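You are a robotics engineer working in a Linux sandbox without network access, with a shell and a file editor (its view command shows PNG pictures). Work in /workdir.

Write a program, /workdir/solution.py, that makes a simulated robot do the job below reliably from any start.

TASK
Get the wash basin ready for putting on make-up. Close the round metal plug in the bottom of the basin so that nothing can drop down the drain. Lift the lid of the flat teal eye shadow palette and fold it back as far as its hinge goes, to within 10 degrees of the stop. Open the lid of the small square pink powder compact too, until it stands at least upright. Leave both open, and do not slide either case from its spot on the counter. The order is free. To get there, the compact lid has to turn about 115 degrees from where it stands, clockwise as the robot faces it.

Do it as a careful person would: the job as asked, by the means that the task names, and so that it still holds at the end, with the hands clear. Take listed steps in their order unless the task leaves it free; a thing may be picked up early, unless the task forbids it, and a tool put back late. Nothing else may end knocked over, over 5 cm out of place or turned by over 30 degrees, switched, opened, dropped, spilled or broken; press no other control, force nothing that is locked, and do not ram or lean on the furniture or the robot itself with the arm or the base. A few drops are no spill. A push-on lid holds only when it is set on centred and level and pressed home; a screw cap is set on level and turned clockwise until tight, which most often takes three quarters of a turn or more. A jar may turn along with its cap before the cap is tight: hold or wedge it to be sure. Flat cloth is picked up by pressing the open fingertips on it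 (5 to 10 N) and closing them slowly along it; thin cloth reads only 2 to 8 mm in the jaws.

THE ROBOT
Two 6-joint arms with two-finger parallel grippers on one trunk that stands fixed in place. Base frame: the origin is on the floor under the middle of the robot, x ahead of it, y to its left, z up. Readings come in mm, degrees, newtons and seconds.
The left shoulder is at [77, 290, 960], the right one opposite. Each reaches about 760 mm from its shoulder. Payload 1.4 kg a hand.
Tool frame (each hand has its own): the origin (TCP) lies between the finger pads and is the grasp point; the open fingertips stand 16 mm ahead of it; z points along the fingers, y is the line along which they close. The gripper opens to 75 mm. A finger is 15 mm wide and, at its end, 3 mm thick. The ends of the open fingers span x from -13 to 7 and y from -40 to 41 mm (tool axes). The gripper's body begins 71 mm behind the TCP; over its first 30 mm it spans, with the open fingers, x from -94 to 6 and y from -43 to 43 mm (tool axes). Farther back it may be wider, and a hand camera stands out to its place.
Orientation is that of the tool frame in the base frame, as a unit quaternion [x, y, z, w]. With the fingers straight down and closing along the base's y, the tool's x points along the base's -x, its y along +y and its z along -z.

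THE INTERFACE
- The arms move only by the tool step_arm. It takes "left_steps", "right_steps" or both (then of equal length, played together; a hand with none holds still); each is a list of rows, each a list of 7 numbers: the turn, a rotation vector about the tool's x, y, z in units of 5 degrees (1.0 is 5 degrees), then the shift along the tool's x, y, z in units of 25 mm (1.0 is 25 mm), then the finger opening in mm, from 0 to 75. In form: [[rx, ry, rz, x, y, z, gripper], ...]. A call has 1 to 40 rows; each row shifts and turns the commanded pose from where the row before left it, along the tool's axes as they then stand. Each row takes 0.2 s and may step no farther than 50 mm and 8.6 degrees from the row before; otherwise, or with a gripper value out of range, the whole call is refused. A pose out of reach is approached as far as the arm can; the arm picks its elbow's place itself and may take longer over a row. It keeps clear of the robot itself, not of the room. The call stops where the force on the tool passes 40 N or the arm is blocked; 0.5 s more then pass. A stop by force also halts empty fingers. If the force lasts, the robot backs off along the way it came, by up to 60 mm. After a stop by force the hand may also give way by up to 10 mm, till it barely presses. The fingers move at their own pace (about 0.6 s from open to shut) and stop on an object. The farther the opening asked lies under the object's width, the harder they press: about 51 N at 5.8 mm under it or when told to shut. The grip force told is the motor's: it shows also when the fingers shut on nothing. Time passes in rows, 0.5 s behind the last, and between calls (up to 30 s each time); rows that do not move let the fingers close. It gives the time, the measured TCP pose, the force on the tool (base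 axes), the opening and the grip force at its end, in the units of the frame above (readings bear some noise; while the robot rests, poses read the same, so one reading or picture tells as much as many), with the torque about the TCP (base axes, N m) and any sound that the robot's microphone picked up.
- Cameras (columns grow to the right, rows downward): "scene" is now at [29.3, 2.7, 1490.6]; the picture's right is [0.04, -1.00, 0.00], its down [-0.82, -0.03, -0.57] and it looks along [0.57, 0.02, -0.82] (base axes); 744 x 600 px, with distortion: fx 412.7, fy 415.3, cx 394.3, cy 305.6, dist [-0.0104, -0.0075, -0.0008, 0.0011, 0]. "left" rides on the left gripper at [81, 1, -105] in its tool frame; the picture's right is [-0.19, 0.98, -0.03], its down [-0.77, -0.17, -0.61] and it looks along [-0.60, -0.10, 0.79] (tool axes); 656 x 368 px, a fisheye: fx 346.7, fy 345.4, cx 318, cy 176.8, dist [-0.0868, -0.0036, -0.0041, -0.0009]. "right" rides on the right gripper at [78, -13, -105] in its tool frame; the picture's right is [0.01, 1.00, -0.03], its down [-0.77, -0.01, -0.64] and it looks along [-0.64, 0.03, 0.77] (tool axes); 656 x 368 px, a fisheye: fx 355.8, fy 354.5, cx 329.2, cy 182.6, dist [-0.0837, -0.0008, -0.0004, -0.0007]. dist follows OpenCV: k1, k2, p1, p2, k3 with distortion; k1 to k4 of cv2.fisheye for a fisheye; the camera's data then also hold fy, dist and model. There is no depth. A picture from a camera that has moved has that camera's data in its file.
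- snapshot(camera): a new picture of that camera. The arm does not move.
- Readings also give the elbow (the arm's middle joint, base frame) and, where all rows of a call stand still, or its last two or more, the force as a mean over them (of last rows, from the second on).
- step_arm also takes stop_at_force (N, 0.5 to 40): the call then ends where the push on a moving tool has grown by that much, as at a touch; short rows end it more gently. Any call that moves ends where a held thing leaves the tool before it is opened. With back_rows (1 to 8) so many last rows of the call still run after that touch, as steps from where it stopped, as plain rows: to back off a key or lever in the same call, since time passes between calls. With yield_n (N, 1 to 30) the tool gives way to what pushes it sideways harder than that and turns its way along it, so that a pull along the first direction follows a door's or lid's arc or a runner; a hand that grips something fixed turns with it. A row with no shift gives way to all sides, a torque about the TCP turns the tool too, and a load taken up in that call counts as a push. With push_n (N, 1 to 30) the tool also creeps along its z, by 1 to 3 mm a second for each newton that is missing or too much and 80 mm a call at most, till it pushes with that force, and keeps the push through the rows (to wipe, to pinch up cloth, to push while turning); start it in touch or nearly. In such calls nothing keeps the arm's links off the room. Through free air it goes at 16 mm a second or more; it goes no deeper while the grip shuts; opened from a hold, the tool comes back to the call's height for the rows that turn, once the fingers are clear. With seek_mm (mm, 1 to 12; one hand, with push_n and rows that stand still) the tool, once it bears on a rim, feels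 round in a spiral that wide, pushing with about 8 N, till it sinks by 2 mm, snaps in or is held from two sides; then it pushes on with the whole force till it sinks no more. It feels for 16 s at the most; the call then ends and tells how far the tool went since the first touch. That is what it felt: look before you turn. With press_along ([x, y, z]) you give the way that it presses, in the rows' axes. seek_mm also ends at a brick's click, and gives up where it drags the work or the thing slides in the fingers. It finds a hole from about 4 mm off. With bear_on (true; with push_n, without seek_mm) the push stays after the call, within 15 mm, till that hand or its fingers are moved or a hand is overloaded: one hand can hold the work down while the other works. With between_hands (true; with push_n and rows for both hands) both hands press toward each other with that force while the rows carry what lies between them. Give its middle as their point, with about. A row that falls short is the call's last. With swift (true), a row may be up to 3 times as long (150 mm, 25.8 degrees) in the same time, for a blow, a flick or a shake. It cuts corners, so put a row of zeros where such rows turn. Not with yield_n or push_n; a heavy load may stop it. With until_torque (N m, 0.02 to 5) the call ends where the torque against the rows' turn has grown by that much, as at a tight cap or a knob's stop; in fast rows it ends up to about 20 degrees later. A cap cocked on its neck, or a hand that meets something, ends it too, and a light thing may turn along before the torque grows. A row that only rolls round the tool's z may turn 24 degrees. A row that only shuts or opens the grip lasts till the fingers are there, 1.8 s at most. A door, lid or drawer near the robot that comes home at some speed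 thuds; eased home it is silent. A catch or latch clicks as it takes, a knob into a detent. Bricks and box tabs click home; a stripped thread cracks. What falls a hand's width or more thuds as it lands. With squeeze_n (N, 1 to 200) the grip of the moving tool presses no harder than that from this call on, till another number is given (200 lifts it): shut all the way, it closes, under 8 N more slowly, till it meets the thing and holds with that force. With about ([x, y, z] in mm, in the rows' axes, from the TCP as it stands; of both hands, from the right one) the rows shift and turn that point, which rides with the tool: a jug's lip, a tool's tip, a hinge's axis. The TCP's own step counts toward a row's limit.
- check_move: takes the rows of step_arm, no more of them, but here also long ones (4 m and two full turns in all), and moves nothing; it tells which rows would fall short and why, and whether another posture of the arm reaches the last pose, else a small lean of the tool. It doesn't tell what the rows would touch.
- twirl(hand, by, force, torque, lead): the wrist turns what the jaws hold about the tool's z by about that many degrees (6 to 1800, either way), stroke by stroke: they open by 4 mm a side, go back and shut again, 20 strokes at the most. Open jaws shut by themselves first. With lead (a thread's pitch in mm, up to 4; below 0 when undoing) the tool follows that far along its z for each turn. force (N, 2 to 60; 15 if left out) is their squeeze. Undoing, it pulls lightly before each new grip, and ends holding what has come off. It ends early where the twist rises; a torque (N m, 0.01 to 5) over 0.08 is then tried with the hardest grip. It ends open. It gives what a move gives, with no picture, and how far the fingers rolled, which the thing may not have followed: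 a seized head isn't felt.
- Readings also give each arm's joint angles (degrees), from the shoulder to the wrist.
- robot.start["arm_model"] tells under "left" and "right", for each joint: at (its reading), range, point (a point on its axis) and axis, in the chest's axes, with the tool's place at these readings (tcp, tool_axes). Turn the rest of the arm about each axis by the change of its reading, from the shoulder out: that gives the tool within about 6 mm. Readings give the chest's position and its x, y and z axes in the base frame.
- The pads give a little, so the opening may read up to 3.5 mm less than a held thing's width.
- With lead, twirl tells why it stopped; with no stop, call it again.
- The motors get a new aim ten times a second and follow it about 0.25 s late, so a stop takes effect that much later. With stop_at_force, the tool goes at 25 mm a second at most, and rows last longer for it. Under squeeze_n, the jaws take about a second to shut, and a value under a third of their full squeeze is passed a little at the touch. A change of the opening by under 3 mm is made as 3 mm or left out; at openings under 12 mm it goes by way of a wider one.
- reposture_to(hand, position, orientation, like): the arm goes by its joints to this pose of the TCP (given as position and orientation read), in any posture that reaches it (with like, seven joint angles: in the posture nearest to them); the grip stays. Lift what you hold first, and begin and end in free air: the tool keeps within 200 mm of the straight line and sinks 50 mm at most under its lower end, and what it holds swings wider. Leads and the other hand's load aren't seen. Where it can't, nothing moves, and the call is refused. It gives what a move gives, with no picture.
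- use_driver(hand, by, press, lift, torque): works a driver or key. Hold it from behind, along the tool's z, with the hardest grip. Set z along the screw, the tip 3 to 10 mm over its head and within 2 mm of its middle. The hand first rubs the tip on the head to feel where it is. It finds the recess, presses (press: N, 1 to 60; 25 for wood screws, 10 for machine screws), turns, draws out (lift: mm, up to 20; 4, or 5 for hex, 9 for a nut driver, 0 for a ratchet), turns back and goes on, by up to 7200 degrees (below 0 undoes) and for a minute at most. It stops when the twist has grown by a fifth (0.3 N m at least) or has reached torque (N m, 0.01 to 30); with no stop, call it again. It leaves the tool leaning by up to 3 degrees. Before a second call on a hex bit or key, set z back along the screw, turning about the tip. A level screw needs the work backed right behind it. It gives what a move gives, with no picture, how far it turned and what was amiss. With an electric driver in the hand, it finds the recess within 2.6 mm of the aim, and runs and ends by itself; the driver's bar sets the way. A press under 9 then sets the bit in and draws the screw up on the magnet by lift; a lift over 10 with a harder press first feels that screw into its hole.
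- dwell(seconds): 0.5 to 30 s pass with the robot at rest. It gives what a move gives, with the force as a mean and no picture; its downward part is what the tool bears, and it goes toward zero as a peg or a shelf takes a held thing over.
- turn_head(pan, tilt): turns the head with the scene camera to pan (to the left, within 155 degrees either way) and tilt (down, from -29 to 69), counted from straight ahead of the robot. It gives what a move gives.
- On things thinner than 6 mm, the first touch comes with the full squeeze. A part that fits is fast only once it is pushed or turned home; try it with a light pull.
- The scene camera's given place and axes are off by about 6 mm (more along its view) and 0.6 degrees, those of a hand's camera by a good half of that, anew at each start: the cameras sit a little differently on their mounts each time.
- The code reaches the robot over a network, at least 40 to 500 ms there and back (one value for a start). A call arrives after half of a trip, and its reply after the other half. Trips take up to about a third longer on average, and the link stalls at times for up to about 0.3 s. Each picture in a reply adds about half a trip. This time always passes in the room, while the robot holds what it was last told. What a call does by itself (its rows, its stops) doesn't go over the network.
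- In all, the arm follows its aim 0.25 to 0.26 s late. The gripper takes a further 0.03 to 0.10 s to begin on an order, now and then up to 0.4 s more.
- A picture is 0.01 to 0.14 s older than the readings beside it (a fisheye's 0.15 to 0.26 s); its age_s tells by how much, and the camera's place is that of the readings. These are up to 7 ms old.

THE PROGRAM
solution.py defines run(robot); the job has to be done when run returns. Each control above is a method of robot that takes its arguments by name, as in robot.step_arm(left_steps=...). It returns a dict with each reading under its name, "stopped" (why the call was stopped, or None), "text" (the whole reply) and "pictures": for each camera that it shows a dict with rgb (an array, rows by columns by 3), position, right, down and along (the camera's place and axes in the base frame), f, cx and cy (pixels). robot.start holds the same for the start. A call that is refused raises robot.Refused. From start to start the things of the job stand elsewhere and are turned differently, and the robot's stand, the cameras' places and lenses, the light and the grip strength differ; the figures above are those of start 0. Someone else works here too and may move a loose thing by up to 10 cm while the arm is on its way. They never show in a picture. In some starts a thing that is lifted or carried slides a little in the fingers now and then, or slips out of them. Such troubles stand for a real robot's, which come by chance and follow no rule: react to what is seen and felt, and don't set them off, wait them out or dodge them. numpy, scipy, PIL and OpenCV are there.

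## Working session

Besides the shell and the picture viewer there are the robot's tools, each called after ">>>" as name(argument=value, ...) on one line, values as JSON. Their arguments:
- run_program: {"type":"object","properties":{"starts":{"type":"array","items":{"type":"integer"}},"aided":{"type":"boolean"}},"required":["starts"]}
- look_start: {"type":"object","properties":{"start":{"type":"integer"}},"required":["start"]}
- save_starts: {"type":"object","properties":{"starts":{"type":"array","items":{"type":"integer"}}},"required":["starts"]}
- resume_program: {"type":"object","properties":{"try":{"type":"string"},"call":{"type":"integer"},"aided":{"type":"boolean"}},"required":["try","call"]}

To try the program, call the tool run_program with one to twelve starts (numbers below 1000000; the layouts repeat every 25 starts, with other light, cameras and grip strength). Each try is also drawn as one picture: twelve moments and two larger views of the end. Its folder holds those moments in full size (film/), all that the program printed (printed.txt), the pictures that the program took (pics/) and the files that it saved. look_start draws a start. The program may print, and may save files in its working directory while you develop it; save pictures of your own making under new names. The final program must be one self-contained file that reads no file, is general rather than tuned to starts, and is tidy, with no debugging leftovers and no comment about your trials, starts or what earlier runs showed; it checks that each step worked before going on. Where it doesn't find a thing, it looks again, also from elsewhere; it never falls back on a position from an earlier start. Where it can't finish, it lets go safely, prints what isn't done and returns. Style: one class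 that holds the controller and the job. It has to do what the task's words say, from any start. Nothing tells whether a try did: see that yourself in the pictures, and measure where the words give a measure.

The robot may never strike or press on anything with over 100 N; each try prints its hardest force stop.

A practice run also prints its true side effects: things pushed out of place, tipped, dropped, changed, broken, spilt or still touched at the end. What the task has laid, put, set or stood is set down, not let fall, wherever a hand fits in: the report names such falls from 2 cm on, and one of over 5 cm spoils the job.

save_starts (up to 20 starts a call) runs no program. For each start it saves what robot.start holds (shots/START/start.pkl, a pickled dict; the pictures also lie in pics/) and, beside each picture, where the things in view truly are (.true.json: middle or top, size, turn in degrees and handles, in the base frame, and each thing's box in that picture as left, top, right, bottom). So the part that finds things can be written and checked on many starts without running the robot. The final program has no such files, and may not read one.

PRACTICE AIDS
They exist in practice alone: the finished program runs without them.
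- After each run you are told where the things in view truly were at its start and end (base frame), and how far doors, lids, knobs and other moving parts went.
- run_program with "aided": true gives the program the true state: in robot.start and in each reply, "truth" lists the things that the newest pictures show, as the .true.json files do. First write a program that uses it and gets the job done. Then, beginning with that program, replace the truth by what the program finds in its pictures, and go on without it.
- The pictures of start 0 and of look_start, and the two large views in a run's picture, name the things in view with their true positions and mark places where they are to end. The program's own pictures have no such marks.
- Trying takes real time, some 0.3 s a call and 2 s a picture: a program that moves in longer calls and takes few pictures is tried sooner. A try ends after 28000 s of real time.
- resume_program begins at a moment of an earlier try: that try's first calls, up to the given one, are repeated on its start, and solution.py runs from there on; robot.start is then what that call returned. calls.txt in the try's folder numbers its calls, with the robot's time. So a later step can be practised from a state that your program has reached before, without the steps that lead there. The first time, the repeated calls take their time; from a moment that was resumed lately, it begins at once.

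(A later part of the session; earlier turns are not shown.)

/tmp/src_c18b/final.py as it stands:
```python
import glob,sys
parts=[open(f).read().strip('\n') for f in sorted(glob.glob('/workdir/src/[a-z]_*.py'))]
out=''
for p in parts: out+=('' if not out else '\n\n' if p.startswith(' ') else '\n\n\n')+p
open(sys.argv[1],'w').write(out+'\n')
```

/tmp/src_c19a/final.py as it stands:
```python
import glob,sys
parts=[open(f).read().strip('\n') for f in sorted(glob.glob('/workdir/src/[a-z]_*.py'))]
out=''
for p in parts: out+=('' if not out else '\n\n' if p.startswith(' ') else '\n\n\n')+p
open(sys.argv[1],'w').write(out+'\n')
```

>>> run_program(starts=[336,337,311,312,335,338], aided=true)

```text
start 336: the program ran to its end; ended at 680 s after 313 calls; force stops 0; side effects: none; picture: runs/124_start336/film.png
truly, at the start (base frame, mm): basin stopper middle [495.0, 409.0, 706.0], slid to 14.0 (shut 0.0, open 14.0); compact lid middle [454.0, 684.0, 819.0], turned to -0.0 degrees (shut 0.0, open 115.0); compact lid middle [473.0, 177.0, 818.0], turned to -0.0 degrees (shut 0.0, open 115.0); powder compact middle [473.0, 176.0, 809.0], turned 108.0 degrees; tip-out tray middle [291.0, 438.0, 670.0], turned to -0.0 degrees (shut 0.0, open 40.0); soap pump middle [631.0, 218.0, 978.0], slid to -0.0 (shut 0.0, open 12.0); cold basin tap middle [652.0, 334.0, 852.0], turned to 0.0 degrees (shut 0.0, open 120.0); hot basin tap middle [646.0, 444.0, 852.0], turned to 0.0 degrees (shut 0.0, open 120.0); small rubber duck middle [663.0, 265.0, 1064.0], turned -117.0 degrees; drain lift rod middle [666.0, 390.0, 875.0], slid to -0.0 (shut 0.0, open 20.0); soap bottle middle [632.0, 211.0, 880.0], turned -118.0 degrees; eye shadow palette middle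 [454.0, 684.0, 810.0], turned 161.0 degrees; fan switch middle [260.0, 728.0, 1199.0], turned to -0.0 degrees (shut 0.0, open 50.0); bathroom light switch middle [208.0, 725.0, 1208.0], turned to 50.0 degrees (shut 0.0, open 50.0); bath soap box middle [677.0, 198.0, 1060.0], turned -87.0 degrees; toothbrush middle [692.0, 302.0, 1135.0], turned 3.0 degrees
truly, at the end (base frame, mm): basin stopper middle [495.0, 409.0, 692.0], slid to 0.0 (shut 0.0, open 14.0); compact lid middle [433.0, 637.0, 847.0], turned to 115.0 degrees (shut 0.0, open 115.0); compact lid middle [440.0, 167.0, 836.0], turned to 115.0 degrees (shut 0.0, open 115.0); mouthwash bottle middle [684.0, 329.0, 1585.0], turned -87.0 degrees; toothbrush middle [692.0, 302.0, 1135.0], turned 3.0 degrees; tube cap middle [681.0, 404.0, 1534.0], turned -89.0 degrees; small rubber duck middle [663.0, 265.0, 1064.0], turned -117.0 degrees; bath soap box middle [677.0, 198.0, 1060.0], turned -87.0 degrees
truly, parts that move: basin stopper slides from 0 (shut) to 14 (open) mm: 14 at the start, 0 to 14 on the way, 0 at the end; compact lid turns from 0 (shut) to 115 (open) degrees: -0 at the start, -0 to -0 on the way, -0 at the end; compact lid turns from 0 (shut) to 115 (open) degrees: -0 at the start, -0 to -0 on the way, -0 at the end; tip-out tray turns from 0 (shut) to 40 (open) degrees: -0 at the start, -0 to -0 on the way, -0 at the end; soap pump slides from 0 (shut) to 12 (open) mm: -0 at the start, -0 to -0 on the way, -0 at the end; cold basin tap turns from 0 (shut) to 120 (open) degrees: 0 at the start, 0 to 0 on the way, 0 at the end; hot basin tap turns from 0 (shut) to 120 (open) degrees: 0 at the start, 0 to 0 on the way, 0 at the end; drain lift rod slides from 0 (shut) to 20 (open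) mm: -0 at the start, -0 to 20 on the way, 20 at the end

start 337: the program ran to its end; ended at 503 s after 314 calls; force stops 0; side effects: none; picture: runs/124_start337/film.png
truly, at the start (base frame, mm): basin stopper middle [627.0, -5.0, 702.0], slid to 14.0 (shut 0.0, open 14.0); compact lid middle [675.0, 276.0, 815.0], turned to -0.0 degrees (shut 0.0, open 115.0); compact lid middle [433.0, -132.0, 814.0], turned to -0.0 degrees (shut 0.0, open 115.0); powder compact middle [434.0, -132.0, 805.0], turned -71.0 degrees; soap pump middle [600.0, -232.0, 974.0], slid to -0.0 (shut 0.0, open 12.0); soap bottle middle [593.0, -236.0, 877.0], turned 174.0 degrees; bath soap box middle [623.0, -284.0, 1057.0], turned -129.0 degrees; small rubber duck middle [656.0, -225.0, 1060.0], turned -159.0 degrees; cold basin tap middle [695.0, -166.0, 848.0], turned to 0.0 degrees (shut 0.0, open 120.0); tip-out tray middle [494.0, 152.0, 666.0], turned to -0.0 degrees (shut 0.0, open 40.0); toothbrush middle [703.0, -216.0, 1132.0], turned -39.0 degrees
truly, at the end (base frame, mm): basin stopper middle [627.0, -5.0, 688.0], slid to 0.0 (shut 0.0, open 14.0); compact lid middle [645.0, 327.0, 843.0], turned to 115.0 degrees (shut 0.0, open 115.0); compact lid middle [473.0, -117.0, 834.0], turned to 115.0 degrees (shut 0.0, open 115.0); toothbrush middle [703.0, -216.0, 1132.0], turned -39.0 degrees; bath soap box middle [623.0, -284.0, 1057.0], turned -129.0 degrees; bathroom light switch middle [623.0, 422.0, 1204.0], turned to 50.0 degrees (shut 0.0, open 50.0); small rubber duck middle [656.0, -225.0, 1060.0], turned -159.0 degrees; fan switch middle [664.0, 389.0, 1195.0], turned to -0.0 degrees (shut 0.0, open 50.0)
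truly, parts that move: basin stopper slides from 0 (shut) to 14 (open) mm: 14 at the start, -0 to 14 on the way, 0 at the end; compact lid turns from 0 (shut) to 115 (open) degrees: -0 at the start, -0 to -0 on the way, -0 at the end; compact lid turns from 0 (shut) to 115 (open) degrees: -0 at the start, -0 to -0 on the way, -0 at the end; soap pump slides from 0 (shut) to 12 (open) mm: -0 at the start, -0 to -0 on the way, -0 at the end; cold basin tap turns from 0 (shut) to 120 (open) degrees: 0 at the start, 0 to 0 on the way, 0 at the end; tip-out tray turns from 0 (shut) to 40 (open) degrees: -0 at the start, -0 to -0 on the way, -0 at the end; bathroom light switch turns from 0 (shut) to 50 (open) degrees: 50 at the start, 50 to 50 on the way, 50 at the end; fan switch turns from 0 (shut) to 50 (open) degrees: -0 at the start, -0 to -0 on the way, -0 at the end

start 311: the program ran to its end; ended at 628 s after 339 calls; force stops 0; side effects: none; picture: runs/124_start311/film.png
truly, at the start (base frame, mm): basin stopper middle [495.0, 409.0, 706.0], slid to 14.0 (shut 0.0, open 14.0); compact lid middle [454.0, 684.0, 819.0], turned to -0.0 degrees (shut 0.0, open 115.0); compact lid middle [473.0, 177.0, 818.0], turned to -0.0 degrees (shut 0.0, open 115.0); powder compact middle [473.0, 176.0, 809.0], turned 108.0 degrees; tip-out tray middle [291.0, 438.0, 670.0], turned to -0.0 degrees (shut 0.0, open 40.0); eye shadow palette middle [454.0, 684.0, 810.0], turned 161.0 degrees; fan switch middle [260.0, 728.0, 1199.0], turned to -0.0 degrees (shut 0.0, open 50.0); bathroom light switch middle [208.0, 725.0, 1208.0], turned to 50.0 degrees (shut 0.0, open 50.0); hot basin tap middle [646.0, 444.0, 852.0], turned to 0.0 degrees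 (shut 0.0, open 120.0); drain lift rod middle [666.0, 390.0, 875.0], slid to -0.0 (shut 0.0, open 20.0); cold basin tap middle [652.0, 334.0, 852.0], turned to 0.0 degrees (shut 0.0, open 120.0); soap pump middle [631.0, 218.0, 978.0], slid to -0.0 (shut 0.0, open 12.0); small rubber duck middle [663.0, 265.0, 1064.0], turned -117.0 degrees; soap bottle middle [632.0, 211.0, 880.0], turned -118.0 degrees; flush lever middle [522.0, -191.0, 690.0], turned to -0.0 degrees (shut 0.0, open 32.0); toothbrush middle [692.0, 302.0, 1135.0], turned 3.0 degrees
truly, at the end (base frame, mm): basin stopper middle [495.0, 409.0, 692.0], slid to 0.0 (shut 0.0, open 14.0); compact lid middle [440.0, 635.0, 847.0], turned to 115.0 degrees (shut 0.0, open 115.0); compact lid middle [435.0, 168.0, 836.0], turned to 115.0 degrees (shut 0.0, open 115.0); toothbrush middle [692.0, 302.0, 1135.0], turned 3.0 degrees; small rubber duck middle [663.0, 265.0, 1064.0], turned -117.0 degrees; bath soap box middle [677.0, 198.0, 1060.0], turned -87.0 degrees
truly, parts that move: basin stopper slides from 0 (shut) to 14 (open) mm: 14 at the start, 0 to 14 on the way, 0 at the end; compact lid turns from 0 (shut) to 115 (open) degrees: -0 at the start, -0 to -0 on the way, -0 at the end; compact lid turns from 0 (shut) to 115 (open) degrees: -0 at the start, -0 to -0 on the way, -0 at the end; tip-out tray turns from 0 (shut) to 40 (open) degrees: -0 at the start, -0 to -0 on the way, -0 at the end; fan switch turns from 0 (shut) to 50 (open) degrees: -0 at the start, -0 to -0 on the way, -0 at the end; bathroom light switch turns from 0 (shut) to 50 (open) degrees: 50 at the start, 50 to 50 on the way, 50 at the end; hot basin tap turns from 0 (shut) to 120 (open) degrees: 0 at the start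, 0 to 0 on the way, 0 at the end; drain lift rod slides from 0 (shut) to 20 (open) mm: -0 at the start, -0 to 20 on the way, 20 at the end

start 312: the program ran to its end; ended at 527 s after 294 calls; force stops 0; side effects: none; picture: runs/124_start312/film.png
truly, at the start (base frame, mm): basin stopper middle [627.0, -5.0, 702.0], slid to 14.0 (shut 0.0, open 14.0); compact lid middle [675.0, 276.0, 815.0], turned to -0.0 degrees (shut 0.0, open 115.0); compact lid middle [433.0, -132.0, 814.0], turned to -0.0 degrees (shut 0.0, open 115.0); powder compact middle [434.0, -132.0, 805.0], turned -71.0 degrees; soap pump middle [600.0, -232.0, 974.0], slid to -0.0 (shut 0.0, open 12.0); soap bottle middle [593.0, -236.0, 877.0], turned 174.0 degrees; bath soap box middle [623.0, -284.0, 1057.0], turned -129.0 degrees; small rubber duck middle [656.0, -225.0, 1060.0], turned -159.0 degrees; tip-out tray middle [494.0, 152.0, 666.0], turned to -0.0 degrees (shut 0.0, open 40.0); toothbrush middle [703.0, -216.0, 1132.0], turned -39.0 degrees; eye shadow palette middle [675.0, 276.0, 805.0], turned 27.0 degrees; sprayer trigger middle [384.0, -439.0, 686.0], turned to -0.0 degrees (shut 0.0, open 9.0)
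truly, at the end (base frame, mm): basin stopper middle [627.0, -5.0, 688.0], slid to -0.0 (shut 0.0, open 14.0); compact lid middle [648.0, 327.0, 843.0], turned to 115.0 degrees (shut 0.0, open 115.0); compact lid middle [471.0, -117.0, 834.0], turned to 114.9 degrees (shut 0.0, open 115.0); bath soap box middle [623.0, -284.0, 1057.0], turned -129.0 degrees; toothbrush middle [703.0, -216.0, 1132.0], turned -39.0 degrees; bathroom light switch middle [623.0, 422.0, 1204.0], turned to 50.0 degrees (shut 0.0, open 50.0); small rubber duck middle [656.0, -225.0, 1060.0], turned -159.0 degrees; fan switch middle [664.0, 389.0, 1195.0], turned to -0.0 degrees (shut 0.0, open 50.0)
truly, parts that move: basin stopper slides from 0 (shut) to 14 (open) mm: 14 at the start, -0 to 14 on the way, -0 at the end; compact lid turns from 0 (shut) to 115 (open) degrees: -0 at the start, -0 to -0 on the way, -0 at the end; compact lid turns from 0 (shut) to 115 (open) degrees: -0 at the start, -0 to -0 on the way, -0 at the end; soap pump slides from 0 (shut) to 12 (open) mm: -0 at the start, -0 to -0 on the way, -0 at the end; tip-out tray turns from 0 (shut) to 40 (open) degrees: -0 at the start, -0 to -0 on the way, -0 at the end; sprayer trigger turns from 0 (shut) to 9 (open) degrees: -0 at the start, -0 to -0 on the way, -0 at the end; bathroom light switch turns from 0 (shut) to 50 (open) degrees: 50 at the start, 50 to 50 on the way, 50 at the end; fan switch turns from 0 (shut) to 50 (open) degrees: -0 at the start, -0 to -0 on the way, -0 at the end

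start 335: the program ran to its end; ended at 500 s after 305 calls; force stops 0; side effects: none; picture: runs/124_start335/film.png
truly, at the start (base frame, mm): basin stopper middle [619.0, -71.0, 708.0], slid to 14.0 (shut 0.0, open 14.0); compact lid middle [701.0, 201.0, 820.0], turned to -0.0 degrees (shut 0.0, open 115.0); compact lid middle [364.0, -104.0, 820.0], turned to -0.0 degrees (shut 0.0, open 115.0); body lotion pump middle [136.0, -675.0, 954.0], slid to -0.0 (shut 0.0, open 12.0); body lotion bottle middle [144.0, -675.0, 849.0], turned -149.0 degrees; framed picture middle [189.0, -736.0, 930.0], turned -137.0 degrees; sprayer trigger middle [303.0, -477.0, 692.0], turned to -0.0 degrees (shut 0.0, open 9.0); flush lever middle [179.0, -481.0, 692.0], turned to -0.0 degrees (shut 0.0, open 32.0); bidet sprayer middle [334.0, -495.0, 672.0], turned 133.0 degrees; powder compact middle [364.0, -104.0, 811.0], turned -133.0 degrees; bath soap box middle [576.0, -346.0, 1062.0], turned -137.0 degrees; tank lid middle [130.0, -685.0, 746.0], turned 133.0 degrees; soap pump middle [589.0, -265.0, 980.0], slid to -0.0 (shut 0.0, open 12.0); soap bottle middle [583.0, -270.0, 882.0], turned -173.0 degrees; tip-out tray middle [508.0, 103.0, 672.0], turned to -0.0 degrees (shut 0.0, open 40.0); small rubber duck middle [617.0, -292.0, 1066.0], turned -167.0 degrees
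truly, at the end (base frame, mm): basin stopper middle [619.0, -71.0, 694.0], slid to 0.0 (shut 0.0, open 14.0); compact lid middle [722.0, 148.0, 847.0], turned to 114.9 degrees (shut 0.0, open 115.0); compact lid middle [395.0, -134.0, 843.0], turned to 105.4 degrees (shut 0.0, open 115.0); bathroom light switch middle [672.0, 353.0, 1210.0], turned to 50.0 degrees (shut 0.0, open 50.0); fan switch middle [708.0, 315.0, 1201.0], turned to -0.0 degrees (shut 0.0, open 50.0); toothbrush middle [665.0, -290.0, 1137.0], turned -47.0 degrees; bath soap box middle [576.0, -346.0, 1062.0], turned -137.0 degrees; right mirror door middle [538.0, -322.0, 1735.0], slid to 0.0 (shut 0.0, open 225.0); small rubber duck middle [617.0, -292.0, 1066.0], turned -167.0 degrees
truly, parts that move: basin stopper slides from 0 (shut) to 14 (open) mm: 14 at the start, -0 to 14 on the way, 0 at the end; compact lid turns from 0 (shut) to 115 (open) degrees: -0 at the start, -0 to -0 on the way, -0 at the end; compact lid turns from 0 (shut) to 115 (open) degrees: -0 at the start, -0 to -0 on the way, -0 at the end; body lotion pump slides from 0 (shut) to 12 (open) mm: -0 at the start, -0 to -0 on the way, -0 at the end; sprayer trigger turns from 0 (shut) to 9 (open) degrees: -0 at the start, -0 to -0 on the way, -0 at the end; flush lever turns from 0 (shut) to 32 (open) degrees: -0 at the start, -0 to -0 on the way, -0 at the end; soap pump slides from 0 (shut) to 12 (open) mm: -0 at the start, -0 to -0 on the way, -0 at the end; tip-out tray turns from 0 (shut) to 40 (open) degrees: -0 at the start, -0 to -0 on the way, -0 at the end

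start 338: the program ran to its end; ended at 664 s after 355 calls; force stops 0; side effects: none; picture: runs/124_start338/film.png
truly, at the start (base frame, mm): basin stopper middle [592.0, -40.0, 704.0], slid to 14.0 (shut 0.0, open 14.0); compact lid middle [680.0, 247.0, 817.0], turned to -0.0 degrees (shut 0.0, open 115.0); compact lid middle [363.0, -113.0, 816.0], turned to -0.0 degrees (shut 0.0, open 115.0); framed picture middle [162.0, -705.0, 923.0], turned -137.0 degrees; body lotion bottle middle [98.0, -615.0, 842.0], turned -101.0 degrees; sprayer trigger middle [276.0, -446.0, 688.0], turned to -0.0 degrees (shut 0.0, open 9.0); bidet sprayer middle [308.0, -464.0, 668.0], turned 133.0 degrees; bath soap box middle [549.0, -316.0, 1058.0], turned -137.0 degrees; flush lever middle [153.0, -450.0, 688.0], turned to -0.0 degrees (shut 0.0, open 32.0); soap pump middle [542.0, -268.0, 976.0], slid to -0.0 (shut 0.0, open 12.0); powder compact middle [364.0, -113.0, 807.0], turned -132.0 degrees; soap bottle middle [542.0, -275.0, 878.0], turned -123.0 degrees; tank lid middle [103.0, -654.0, 741.0], turned 133.0 degrees; tip-out tray middle [481.0, 134.0, 668.0], turned to -0.0 degrees (shut 0.0, open 40.0); small rubber duck middle [591.0, -261.0, 1062.0], turned -167.0 degrees; eye shadow palette middle [680.0, 247.0, 807.0], turned 134.0 degrees
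truly, at the end (base frame, mm): basin stopper middle [592.0, -40.0, 690.0], slid to 0.0 (shut 0.0, open 14.0); compact lid middle [636.0, 209.0, 845.0], turned to 115.0 degrees (shut 0.0, open 115.0); compact lid middle [394.0, -139.0, 837.0], turned to 115.0 degrees (shut 0.0, open 115.0); bathroom light switch middle [645.0, 384.0, 1206.0], turned to 50.0 degrees (shut 0.0, open 50.0); fan switch middle [681.0, 346.0, 1197.0], turned to -0.0 degrees (shut 0.0, open 50.0); right mirror door middle [512.0, -291.0, 1731.0], slid to 0.0 (shut 0.0, open 225.0); toothbrush middle [638.0, -259.0, 1133.0], turned -47.0 degrees; bath soap box middle [549.0, -316.0, 1058.0], turned -137.0 degrees; small rubber duck middle [591.0, -261.0, 1062.0], turned -167.0 degrees
truly, parts that move: basin stopper slides from 0 (shut) to 14 (open) mm: 14 at the start, -0 to 14 on the way, 0 at the end; compact lid turns from 0 (shut) to 115 (open) degrees: -0 at the start, -0 to -0 on the way, -0 at the end; compact lid turns from 0 (shut) to 115 (open) degrees: -0 at the start, -0 to -0 on the way, -0 at the end; sprayer trigger turns from 0 (shut) to 9 (open) degrees: -0 at the start, -0 to -0 on the way, -0 at the end; flush lever turns from 0 (shut) to 32 (open) degrees: -0 at the start, -0 to -0 on the way, -0 at the end; soap pump slides from 0 (shut) to 12 (open) mm: -0 at the start, -0 to -0 on the way, -0 at the end; tip-out tray turns from 0 (shut) to 40 (open) degrees: -0 at the start, -0 to -0 on the way, -0 at the end; bathroom light switch turns from 0 (shut) to 50 (open) degrees: 50 at the start, 50 to 50 on the way, 50 at the end
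```

```bash
cd /workdir; n=$(ls runs | cut -d_ -f1 | sort -n | tail -1); for d in runs/${n}_*; do echo "== $d"; grep -E "LIFT|BEND|TEXT|Trying|Not done|SEEN|NOREACH" $d/track.txt | cut -c1-190 | head -14; done
```

```text
== runs/124_start311
LIFT left [ 23.2  26.  115.6   8.6 114.2  33.7] -> [ 24.4  16.8 110.8  24.3 114.8  34.6] [-16.2  -1.5  66.1] [-0.6  0.9  1. ]
SEEN compact lid 109 [2. 4.] -1.0 true 115 off [1. 4. 0.] yaw 0
LIFT left [-29.8  70.5  33.6  74.9 109.5 -92.6] -> [-27.4  65.2  29.6  82.1 114.2 -91.8] [ 3.5 -9.8 71. ] [-2.5  4.8  0.7]
SEEN palette lid 111 [ 2. -2.] 0.0 true 115 off [ 2. -2.  0.] yaw 1
== runs/124_start312
LIFT left [ 46.1  60.1  53.4  41.6  77.8 -23.2] -> [ 45.9  56.8  45.   54.8  77.8 -23.3] [-5.7  9.2 62.7] [ 0.5  1.3 -0.5]
SEEN compact lid 117 [-1.  1.] -1.0 true 115 off [-1.  1.  0.] yaw -1
LIFT left [  7.3  68.   38.4  47.5 108.9  27. ] -> [  8.4  67.1  25.3  62.8 108.   27.3] [-13.  -12.7  61.9] [0.8 1.6 1.1]
SEEN palette lid 115 [-4.  2.] 1.0 true 115 off [-3.  3.  0.] yaw 1
== runs/124_start335
LIFT right [22.7 35.  95.8 54.8 85.6 67.6] -> [22.5 29.8 86.3 70.1 85.6 67.4] [-0.7 -1.3 74. ] [0.4 0.2 0.1]
SEEN compact lid 106 [ 3. -5.] 1.0 true 105 off [ 3. -4.  0.] yaw 0
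LIFT left [ 14.2  56.5  61.1  25.7 107.1  21.1] -> [ 14.5  51.2  55.7  38.2 107.1  21.4] [-14.7   0.1  62.5] [-0.4  1.8  0.6]
SEEN palette lid 116 [ 7. -3.] 1.0 true 115 off [ 6. -4.  0.] yaw 1
== runs/124_start336
LIFT left [ 22.9  26.2 115.2   8.8 113.9  33.4] -> [ 23.9  17.2 109.8  24.7 114.   34.1] [-13.7  -1.6  66.9] [-0.4  1.1  0.7]
SEEN compact lid 111 [7. 5.] 1.0 true 115 off [6. 5. 0.] yaw 2
LIFT left [-42.   69.5  29.2  78.   93.4 101.1] -> [-44.6  64.6  25.6  82.9  81.9  99.7] [ 6.6 -5.7 70.4] [ 1.8 11.8 -0.9]
SEEN palette lid 117 [-3.  4.] 5.0 true 115 off [-5.  1.  0.] yaw 1
== runs/124_start337
LIFT left [ 46.   59.2  54.4  41.4  77.4 -23.2] -> [ 45.8  55.7  45.3  55.3  77.4 -23.3] [-5.2  9.1 68.6] [ 0.4  0.9 -0.4]
SEEN compact lid 117 [1. 2.] -1.0 true 115 off [2. 2. 0.] yaw -0
LIFT left [  7.4  72.   29.7  54.5 110.8  34.8] -> [  8.8  64.3  31.3  59.9 112.6  35.1] [-13.4  -7.3  61.6] [-0.3 -1.6  0.7]
SEEN palette lid 115 [-6.  3.] 1.0 true 115 off [-6.  3.  0.] yaw 1
== runs/124_start338
LIFT right [ 32.6  43.5  82.6  62.5  90.6 -18.3] -> [ 32.7  40.   71.7  77.9  90.6 -18.3] [-0.1  0.6 72.9] [-0.3  1.  -0.1]
SEEN compact lid 85 [ 3. -1.] 2.0 true 88 off [ 4. -0.  0.] yaw 1
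SEEN compact lid 115 [-1.  2.] 0.0 true 115 off [-1.  2.  0.] yaw 0
LIFT left [  0.1  63.6  54.3  14.9  57.1 -35. ] -> [  0.4  53.2  60.1  21.4  57.1 -34.9] [-26.9  -2.9  56.8] [ 1.1  1.1 -0.8]
SEEN palette lid 117 [-2. -0.] 2.0 true 115 off [-3. -2.  0.] yaw -1
```

```bash
cd /workdir; cp -r src /tmp/src_c19b; python src/final.py /workdir/solution.py; python dev/lint.py solution.py; awk 'length>120' solution.py; wc -l solution.py; grep -n -i -E "truth|open\(|pickle|debug|trial run|start [0-9]|layout|earlier|TODO" solution.py; cat src/b_view.py
```

```text
undefined: set() unused: set()
1801 solution.py

# ---- finding cases, the plug and the fingertips in pictures

def project(view, points):
    """Pixels of points that are given in the camera's frame."""
    x, y, z = np.moveaxis(np.asarray(points, float), -1, 0)
    d = view.dist
    if view.fisheye:
        radius = np.hypot(x, y) + 1e-9
        angle = np.arctan2(radius, z)
        gain = angle * np.polyval([*d[::-1], 1], np.minimum(angle, 1.3) ** 2) / radius
        u, v = x * gain, y * gain
    else:
        a, b = x / z, y / z
        r2 = a * a + b * b
        gain = 1 + r2 * (d[0] + r2 * (d[1] + r2 * d[4]))
        u = a * gain + 2 * d[2] * a * b + d[3] * (r2 + 2 * a * a)
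        v = b * gain + 2 * d[3] * a * b + d[2] * (r2 + 2 * b * b)
    return np.stack([u, v], -1) * view.matrix[[0, 1], [0, 1]] + view.matrix[:2, 2]


def pixels_of(view, points):
    return project(view, apply(inverse(view.camera), points))


def sample(image, pixels):
    pixels = np.asarray(pixels, np.float32)
    return cv2.remap(image, pixels[..., 0], pixels[..., 1], cv2.INTER_LINEAR, borderMode=cv2.BORDER_REPLICATE)


def tint(view, kind):
    """How teal or how pink each pixel is, whatever its brightness."""
    r, g, b = np.moveaxis(np.log(cv2.GaussianBlur(view.rgb, (0, 0), 0.7) + 12), -1, 0)
    return 1.5 * r + 0.7 * b - 2.2 * g if kind == "compact" else 0.85 * g + 0.15 * b - r


def rounded_box(width, depth, bottom, top, radius=2.5):
    angles = np.radians([0, 30, 60, 90])
    ball = np.array([spin(2, around) @ spin(1, -up) @ X for up in angles[:3] for around in angles] + [Z])
    corner = np.array([width, depth, top - bottom]) / 2 + radius * (ball - 1)
    return np.vstack([corner * signs for signs in product((-1, 1), repeat=3)]) + Z * (top + bottom) / 2


def hinge(case):
    return np.array([0, -CASE_SIZE[case.kind][1] / 2, HINGE_HEIGHT]) * case.scale


def lid_swing(case, angle):
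    """The lid's motion from shut, in the case's frame."""
    return turn(X, angle, hinge(case))


def with_lid(case, angle):
    """The case opened to another angle. The base stays where it is, unless a hand holds the lid."""
    by_lid = hasattr(case, "grip") and case.grip.part != "base"
    return changed(case, lid=angle, frame=case.frame @ lid_swing(case, (case.lid - angle) * by_lid))


def case_pixels(view, case, points):
    """Pixels of points of the unscaled, shut case; those above the base ride on the lid."""
    scaled = points * case.scale
    placed = np.where(points[..., 2:] > BASE_TOP + 0.1, apply(lid_swing(case, case.lid), scaled), scaled)
    return project(view, apply(inverse(view.camera) @ case.frame, placed))


def outline(view, case, count=120):
    """Points of the case on its outline in a view, with their pixels and outward normals."""
    spans = [(0, BASE_TOP), (HINGE_HEIGHT, LID_TOP)] if case.lid else [(0, LID_TOP)]
    parts = []
    for span in spans:
        box = rounded_box(*CASE_SIZE[case.kind], *span)
        placed = apply(lid_swing(case, case.lid * (span[0] > 0)), box * case.scale)
        seen = apply(inverse(view.camera) @ case.frame, placed)
        seen = seen @ axes(seen.mean(0), X)
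        flat = (1000 * seen[:, :2] / seen[:, 2:]).astype(np.float32)
        ring = cv2.convexHull(flat, returnPoints=False)[:, 0]
        ring = np.r_[ring, ring[0]]
        length = np.r_[0, np.cumsum(np.linalg.norm(np.diff(flat[ring], axis=0), axis=1))]
        stations = np.linspace(0, length[-1], count, endpoint=False)
        k = np.searchsorted(length, stations, "right") - 1
        edge = box[ring[k + 1]] - box[ring[k]]
        points = box[ring[k]] + edge * ((stations - length[k]) / np.diff(length)[k])[:, None]
        pixels = case_pixels(view, case, points)
        normals = unit(case_pixels(view, case, points + 1e-3 * edge) - pixels) @ [[0, -1], [1, 0]]
        parts.append((points, pixels, normals * np.sign(((pixels - pixels.mean(0)) * normals).sum())))
    if len(parts) == 2:
        shapes = [part[1].astype(np.float32) for part in parts[::-1]]
        free = [np.array([cv2.pointPolygonTest(shape, tuple(p), True) < -2 for p in part[1].tolist()])
                for part, shape in zip(parts, shapes)]
        if np.sum(free) > 20:
            parts = [[item[keep] for item in part] for part, keep in zip(parts, free)]
    return [np.vstack(items) for items in zip(*parts)]


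def varied(case, change):
    """The case shifted and turned along its own axes by change[:6], its lid, unless it is shut, by change[6]."""
    lid = np.clip(case.lid + change[6], 0, STOP + 2) if case.lid else 0
    return changed(case, frame=case.frame @ nudge(change, Z * BASE_TOP), lid=lid)


def match_case(view, case, spread, any_lid=False):
    """The case shifted, turned and opened until it covers as much of its own colour and as little else as can be."""
    def slab(outer, inner):
        ring, half = np.array([[-1, -1], [1, -1], [1, 1], [-1, 1]]), np.array(CASE_SIZE[case.kind]) / 2
        rings = (0, outer), (0, inner), (3, inner)
        return case.scale * np.vstack([np.c_[ring * (half - rim), [z] * 4] for rim, z in rings])

    sight, size = apply(inverse(view.camera) @ case.frame, Z * BASE_TOP), 200
    gaze = axes(sight, X)
    focal = size / 2 * np.linalg.norm(sight) / (CASE_SIZE[case.kind][0] / 2 + 75)
    rays = np.dstack([*(np.mgrid[:size, :size][::-1] - size / 2), np.full((size, size), focal)])
    pixels = project(view, rays @ gaze.T)
    shade = tint(view, case.kind)
    shade -= np.median(shade)
    lit = np.clip((cv2.blur(view.rgb.max(-1), (3, 3)) - 35) / 30 + 3 * np.maximum(0, shade - 0.4), 0.05, 1)
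    shown = (np.abs(pixels / shade.shape[::-1] - 0.5) < 0.5).all(-1)
    faint = 0.22 if view.fisheye else 0.11  # the head sees the thin rims blurred, but on an even ground
    votes = sample(np.clip(1.83 * (shade / faint - 1), -1, 1) * lit, pixels) * shown
    worth = np.stack([0 * votes, votes, np.clip(votes, -0.03, 0.9)]).reshape(3, -1)  # ground, paint, mirror or powder
    slabs, to_gaze = (slab(0, BASE_TOP), slab(LID_TOP, HINGE_HEIGHT)), inverse(view.camera @ pose(ORIGIN, gaze))

    def score(trial):
        canvas = np.zeros((size, size), np.uint8)
        frames = to_gaze @ trial.frame, to_gaze @ trial.frame @ lid_swing(trial, trial.lid)
        base_first = sum(frame[:3, 2] @ apply(frames[0], hinge(case)) for frame in frames) < 0
        for index in (0, 1) if base_first else (1, 0):
            points = apply(frames[index], slabs[index])
            flat = np.int32(16 * (focal * points[:, :2] / np.maximum(points[:, 2:], 20) + size / 2))
            cv2.fillConvexPoly(canvas, cv2.convexHull(flat[:8]), 1, shift=4)
            if (points[4] - points[0]) @ points[4] < 0:
                cv2.fillConvexPoly(canvas, flat[8:], 2, shift=4)
        covered = np.flatnonzero(canvas)
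        return worth[canvas.ravel()[covered], covered].sum() / 20

    def search(start, spread):
        mean, scatter = np.zeros(7), np.eye(7)
        for _ in range(20):
            best = np.array(sorted(chance.multivariate_normal(mean, scatter, 50),
                                   key=lambda x: x @ x / 2 - score(varied(start, spread @ x)))[:10])
            mean, scatter = best.mean(0), 0.6 * scatter + 0.04 * (best - mean).T @ (best - mean)
        return varied(start, spread @ mean)

    chance = np.random.default_rng(0)
    found = search(case, spread)
    if any_lid:
        starts = [found] + [search(with_lid(case, lid), spread) for lid in (0, 50, 100)]
        starts = [max((with_lid(start, lid) for lid in range(0, STOP + 1, 2)), key=score) for start in starts]
        other = max((search(start, np.minimum(spread, 2.5)) for start in starts), key=score)
        found = other if score(other) > 1.12 * score(found) else found
    return changed(found, lid=found.lid * (found.lid > 6))


def case_mask(view, kind, centre, radius):
    """The case-coloured patch near a pixel, and the tint that parts it from its ground."""
    shade = tint(view, kind)
    smooth = cv2.GaussianBlur(shade, (0, 0), 2.5 if view.fisheye else 1.2)
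    rows, columns = np.indices(shade.shape)
    near = np.hypot(columns - centre[0], rows - centre[1]) < radius
    if near.sum() < 500:
        return None, 0
    ground, peak = np.percentile(smooth, 50), smooth[near].max()
    if peak - ground < 0.2:
        return None, 0
    _, labels = cv2.connectedComponents((smooth > ground + min(0.55 * (peak - ground), 0.4)).astype(np.uint8))
    mask = labels == 1 + np.argmax(np.bincount(labels[near])[1:])
    return mask, ground + min(0.6 * (np.median(shade[mask]) - ground), 0.36)


def find_edges(view, shade, level, pixels, normals, reach):
    """How far along each normal the case's colour ends, and which of these edges can be trusted."""
    steps = np.arange(-reach - 4, reach + 4.1, 0.5)
    probes = pixels[:, None] + normals[:, None] * steps[:, None]
    profile = sample(shade, probes)
    gathered = np.cumsum(np.clip((profile - level) / 0.1, -0.5, 1), 1)
    best = np.argmax(gathered - np.minimum.accumulate(gathered, 1), 1)
    valid = (best >= 8) & (best < len(steps) - 9)
    window = np.clip(best, 8, len(steps) - 10)[:, None] + np.arange(-6, 10)
    tints = np.take_along_axis(profile, window, 1)
    colours = np.take_along_axis(sample(view.rgb, probes), window[..., None], 1)
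    inner, outer = tints[:, :3].mean(1), tints[:, -3:].mean(1)
    paint, ground = colours[:, 1:5].mean(1), unit(colours[:, -3:].mean(1) + 0.1)
    own = paint - ground * (paint * ground).sum(1)[:, None]
    share = np.clip((colours[:, 3:-3] * own[:, None]).sum(-1) / ((own ** 2).sum(1)[:, None] + 0.1), 0, 1)
    offsets = steps[window[:, 3]] + 0.5 * share.sum(1)
    found = pixels + normals * offsets[:, None]
    valid &= (inner - outer > 0.15) & (found > 4).all(1) & (found < np.array(shade.shape[::-1]) - 5).all(1)
    dark = colours[:, -3:].max((1, 2)) < 0.55 * colours[:, :3].max((1, 2))
    return offsets, valid & ~(dark & (reach > 5))


def fit_case(view, case, spread, reaches):
    """The case moved until its outline matches the view; support is the share that then does."""
    pixels = outline(view, case)[1]
    mask, level = case_mask(view, case.kind, pixels.mean(0), np.ptp(pixels, axis=0).max() / 2 + 12)
    shade = tint(view, case.kind)
    if case.lid:
        level = min(level, np.median(shade) + (0.24 if view.fisheye else 0.15))

    def moved(x):
        return varied(case, spread @ x)

    x, misses = np.zeros(7), np.array([np.inf])
    for reach in reaches if mask is not None else ():
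        points, pixels, normals = outline(view, moved(x))
        offsets, valid = find_edges(view, shade, level, pixels, normals, reach)
        points, normals, found = points[valid], normals[valid], (pixels + normals * offsets[:, None])[valid]

        def gaps(x):
            return ((case_pixels(view, moved(x), points) - found) * normals).sum(1)

        def cost(x):
            scaled = gaps(x) / max(0.7, reach / 8)
            return np.r_[np.sign(scaled) * np.sqrt(np.log1p(scaled ** 2)), x]

        x = least_squares(cost, x, max_nfev=25, xtol=1e-4, ftol=1e-4).x
        shown = ((pixels > 4) & (pixels < np.array(shade.shape[::-1]) - 5)).all(1).sum()
        misses = np.r_[np.abs(gaps(x)), np.full(max(0, max(shown, len(pixels) // 2) - len(points)), np.inf)]
    return changed(moved(x), support=np.mean(misses < 1.5), miss=np.minimum(misses, 2).mean())


def plan_view(view, image, centre, half, step):
    """An image redrawn as seen from above on the level of a point, and the place of each pixel."""
    span = np.arange(-half, half + step / 2, step)
    places = np.stack(np.meshgrid(span, span, [0.0]), -1)[:, :, 0] + centre
    return sample(image, pixels_of(view, places)), places


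def spot_case(view, kind, level):
    """Finds a shut case in the head's view on a counter of about this height, or None."""
    shade, places = plan_view(view, tint(view, kind), [560, 200, level + BASE_TOP], 630, 3)
    pixels = pixels_of(view, places)
    shown = (pixels > 0).all(-1) & (pixels < view.rgb.shape[1::-1]).all(-1) & (np.abs(places[..., 0] - 560) < 320)
    core = cv2.erode(cv2.GaussianBlur(shade, (0, 0), 2.5), np.ones((7, 7)))
    coarse = cv2.resize(shade, None, fx=0.1, fy=0.1, interpolation=cv2.INTER_AREA)
    around = cv2.resize(cv2.medianBlur(coarse, 5), shade.shape[::-1])
    lift = np.where(shown, core - around, 0)
    if lift.max() < 0.2:
        return None
    near = np.linalg.norm(places - places.reshape(-1, 3)[lift.argmax()], axis=-1) < CASE_SIZE[kind][0]
    centre = places[near & (lift > lift.max() / 2)].mean(0) - BASE_TOP * Z
    fits = [fit_case(view, SimpleNamespace(kind=kind, scale=1.0, lid=0, frame=pose(centre, spin(2, yaw))),
                     np.diag([40, 40, 40, 0, 0, 25, 0]), (12, 5, 3, 2)) for yaw in np.radians(range(0, 180, 30))]
    best = max(fits, key=lambda fit: fit.support - 0.2 * fit.miss)
    scale = (view.camera[2, 3] - level) / (view.camera[2, 3] - best.frame[2, 3])
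    if best.support < 0.8 or scale < 0.84:
        return None
    return changed(rescaled(view, best, scale), scale=min(scale * SHADED_RIM[kind], 1.08))


def rescaled(view, case, scale):
    """The case of another size that looks the same in this view."""
    eye = view.camera[:3, 3]
    position = eye + (case.frame[:3, 3] - eye) * scale / case.scale
    return changed(case, scale=scale, frame=pose(position, case.frame[:3, :3]))


def tab_evidence(view, case):
    """How much the middle of the front, left, back and right edge stands out as gold."""
    r, g, b = np.moveaxis(np.log(cv2.GaussianBlur(view.rgb, (0, 0), 0.6) + 12), -1, 0)
    gold, scores = (r + g) / 2 - b, []
    for quarter in range(4):
        edge = CASE_SIZE[case.kind][1 - quarter % 2] / 2
        grid = np.stack(np.meshgrid(np.arange(-20, 20.1), edge + np.arange(-1, 7.1, 0.5), [16.0]), -1)[:, :, 0]
        patch = cv2.blur(sample(gold, case_pixels(view, case, grid @ spin(2, quarter * np.pi / 2).T)), (1, 3))
        middle = np.minimum(patch[:, 14:20].mean(1), patch[:, 21:27].mean(1))
        scores.append(max(0, (middle - np.maximum(patch[:, 2:10].mean(1), patch[:, 31:39].mean(1))).max()))
    return np.array(scores) * ([1, 1, 1, 1] if case.kind == "compact" else [1, 0, 1, 0])


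def spot_plug(view, guess, reach):
    """The middle of the grey disc in the bowl near a guessed place, and how clearly it shows."""
    logs, places = plan_view(view, np.log(view.rgb + 12), guess, reach + 44, 1.5)
    r, g, b = np.moveaxis(logs - np.median(logs, (0, 1)), -1, 0)
    grey = np.clip(b - (r + g) / 2 - 2 * np.maximum(0, np.abs(r - g) - 0.15), -0.05, 0.3)
    radius = 1.5 * np.hypot(*np.mgrid[-29:30, -29:30])
    sector = np.floor(np.arctan2(*np.mgrid[-29:30, -29:30]) / np.pi * 4) % 8

    def mean(where):
        return cv2.filter2D(grey, -1, np.float32(where / where.sum()))

    disc, bowl = (radius > 10) & (radius < 24), (radius > 28) & (radius < 42)
    steps = np.sort([mean(disc & (sector == k)) - mean(bowl & (sector == k)) for k in range(8)], axis=0)
    score = np.where(np.linalg.norm(places - guess, axis=-1) < reach, steps[:5].mean(0), 0)
    return places.reshape(-1, 3)[score.argmax()], score.max()


def fit_plug(view, guess):
    """The middle of the drain's flange on the level guessed, its seeming size, and how clearly it shows."""
    guess = spot_plug(view, guess, 70)[0]
    light, places = plan_view(view, np.log(view.rgb[..., 2] + 12), guess, 75, 0.5)
    light = cv2.GaussianBlur(light, (0, 0), 1)
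    slope = cv2.Scharr(light, -1, 1, 0) + 1j * cv2.Scharr(light, -1, 0, 1)
    grain = slope ** 2 / (np.abs(slope) ** 2 + 0.2)
    offsets = np.tensordot([0.5j, 0.5], np.mgrid[-82:83, -82:83], 1)

    def rim(radius):
        ring = np.maximum(0, 1 - np.abs(np.abs(offsets) - radius) / 0.75)
        kernel = ring / ring.sum() * np.exp(2j * np.angle(offsets))
        return sum(cv2.filter2D(np.float32(part(grain)), -1, np.float32(part(kernel))) for part in (np.real, np.imag))

    eye, best = view.camera[:3, 3], SimpleNamespace(clearness=-np.inf)
    for scale in np.arange(0.88, 1.21, 0.02):
        flange = np.where(np.linalg.norm(places - guess, axis=-1) < 38, rim(FLANGE_RADIUS * scale), 0)
        centre = places.reshape(-1, 3)[flange.argmax()]
        beyond = rim(1.16 * FLANGE_RADIUS * scale).flat[flange.argmax()]  # the true rim is the outermost ring
        for height in (0, 3, 7, 11, 13, 15):
            gain = 1 / (1 - scale * height / (eye[2] - guess[2]))
            near = np.linalg.norm((places - eye - gain * (centre - eye))[..., :2], axis=-1) < 1.2
            clearness = flange.max() - beyond + rim(CAP_RADIUS * scale * gain)[near].max(initial=0)
            if clearness > best.clearness:
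                best = SimpleNamespace(clearness=clearness, centre=centre, scale=scale)
    return best


def cap_drop(before, after, cap):
    """How far the plug's cap, which the first view shows at this point, has gone down in the second."""
    def patch(view, drop):
        blue = cv2.GaussianBlur(view.rgb[..., 2], (0, 0), 0.6)
        light, places = plan_view(view, np.log(blue + 12), cap - drop * Z, 14, 1)
        return light[np.linalg.norm((places - cap)[..., :2], axis=-1) < 14]

    return max(np.arange(-3, 20, 0.5), key=lambda drop: np.corrcoef(patch(before, 0), patch(after, drop))[0, 1])


def edge_heading(view, centre):
    """The direction, up to quarter turns, of the level edges round a point, in radians."""
    light, places = plan_view(view, np.log(view.rgb.mean(-1) + 12), centre, 380, 2.5)
    light = cv2.GaussianBlur(light, (0, 0), 1.2)
    slope = cv2.Scharr(light, -1, 1, 0) + 1j * cv2.Scharr(light, -1, 0, 1)
    keep = (places[..., 0] > 290) & (np.linalg.norm(places - centre, axis=-1) < 380) & (np.abs(slope) > 0.5)
    slope, flat = slope[keep], (places[keep] - centre) @ [1, 1j, 0]
    headings, scores = np.radians(np.arange(0, 180, 0.5)), []
    for heading in headings:
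        along = np.abs(np.sin(np.angle(slope) - heading)) < 0.12
        lines = np.bincount(((flat[along] * np.exp(-1j * heading)).real / 5 + 80).astype(int))
        scores.append((lines ** 2.0).sum())
    return headings[np.argmax(np.sqrt(scores[:180]) + np.sqrt(scores[180:]))]


def fingertip_pixel(light, guess, side):
    """The topmost point of the dark finger near a pixel; it slants down to the left (side = -1) or to the right."""
    def mean(where):
        return cv2.filter2D(np.log(light + 12), -1, np.float32(where / where.sum()))

    down, out = np.mgrid[-16:17, -16:17] * np.reshape([1, side], (2, 1, 1))
    around = [mean(np.hypot(down - row, out - col) < 3.5) for row, col in ((-5, 0), (-5, -6), (1, 10), (1, -10))]
    wedge = np.min(around, axis=0) - mean((down > 1) & (np.abs(out - 0.45 * down) < 1.5 + 0.15 * down))
    pixels = np.dstack(np.indices(light.shape)[::-1])
    tip = pixels.reshape(-1, 2)[np.where(np.linalg.norm(pixels - guess, axis=-1) < 36, wedge, 0).argmax()]
    grid = tip + np.dstack(np.mgrid[-40:40, -28:28][::-1]) / 4
    patch = sample(cv2.GaussianBlur(light, (0, 0), 0.6), grid)
    dark = patch <= (np.percentile(patch, 4) + np.median(patch[20:32, 12:44])) / 2
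    finger = np.logical_and.accumulate(dark.sum(1)[::-1] >= 8)[::-1]
    top = np.argmax(finger)
    return np.array([np.average(grid[0, :, 0], weights=dark[top:top + 12].sum(0) + 1e-9), grid[top, 0, 1]])


def fit_mount(view, light, mount):
    """The camera's pose on the hand, corrected by where the open fingertips show."""
    tips = np.array([[5.5, -39.6, 16], [5.5, 39.6, 16]])
    guesses = project(view, apply(inverse(mount), tips))
    seen = np.array([fingertip_pixel(light, guess, side) for guess, side in zip(guesses, (-1, 1))])

    def moved(x):
        return nudge(x * np.repeat([2.5, 0.3], 3), mount[:3, 3]) @ mount

    def cost(x):
        return np.r_[(project(view, apply(inverse(moved(x)), tips)) - seen).ravel() / 0.4, x]

    return moved(least_squares(cost, np.zeros(6)).x)
```

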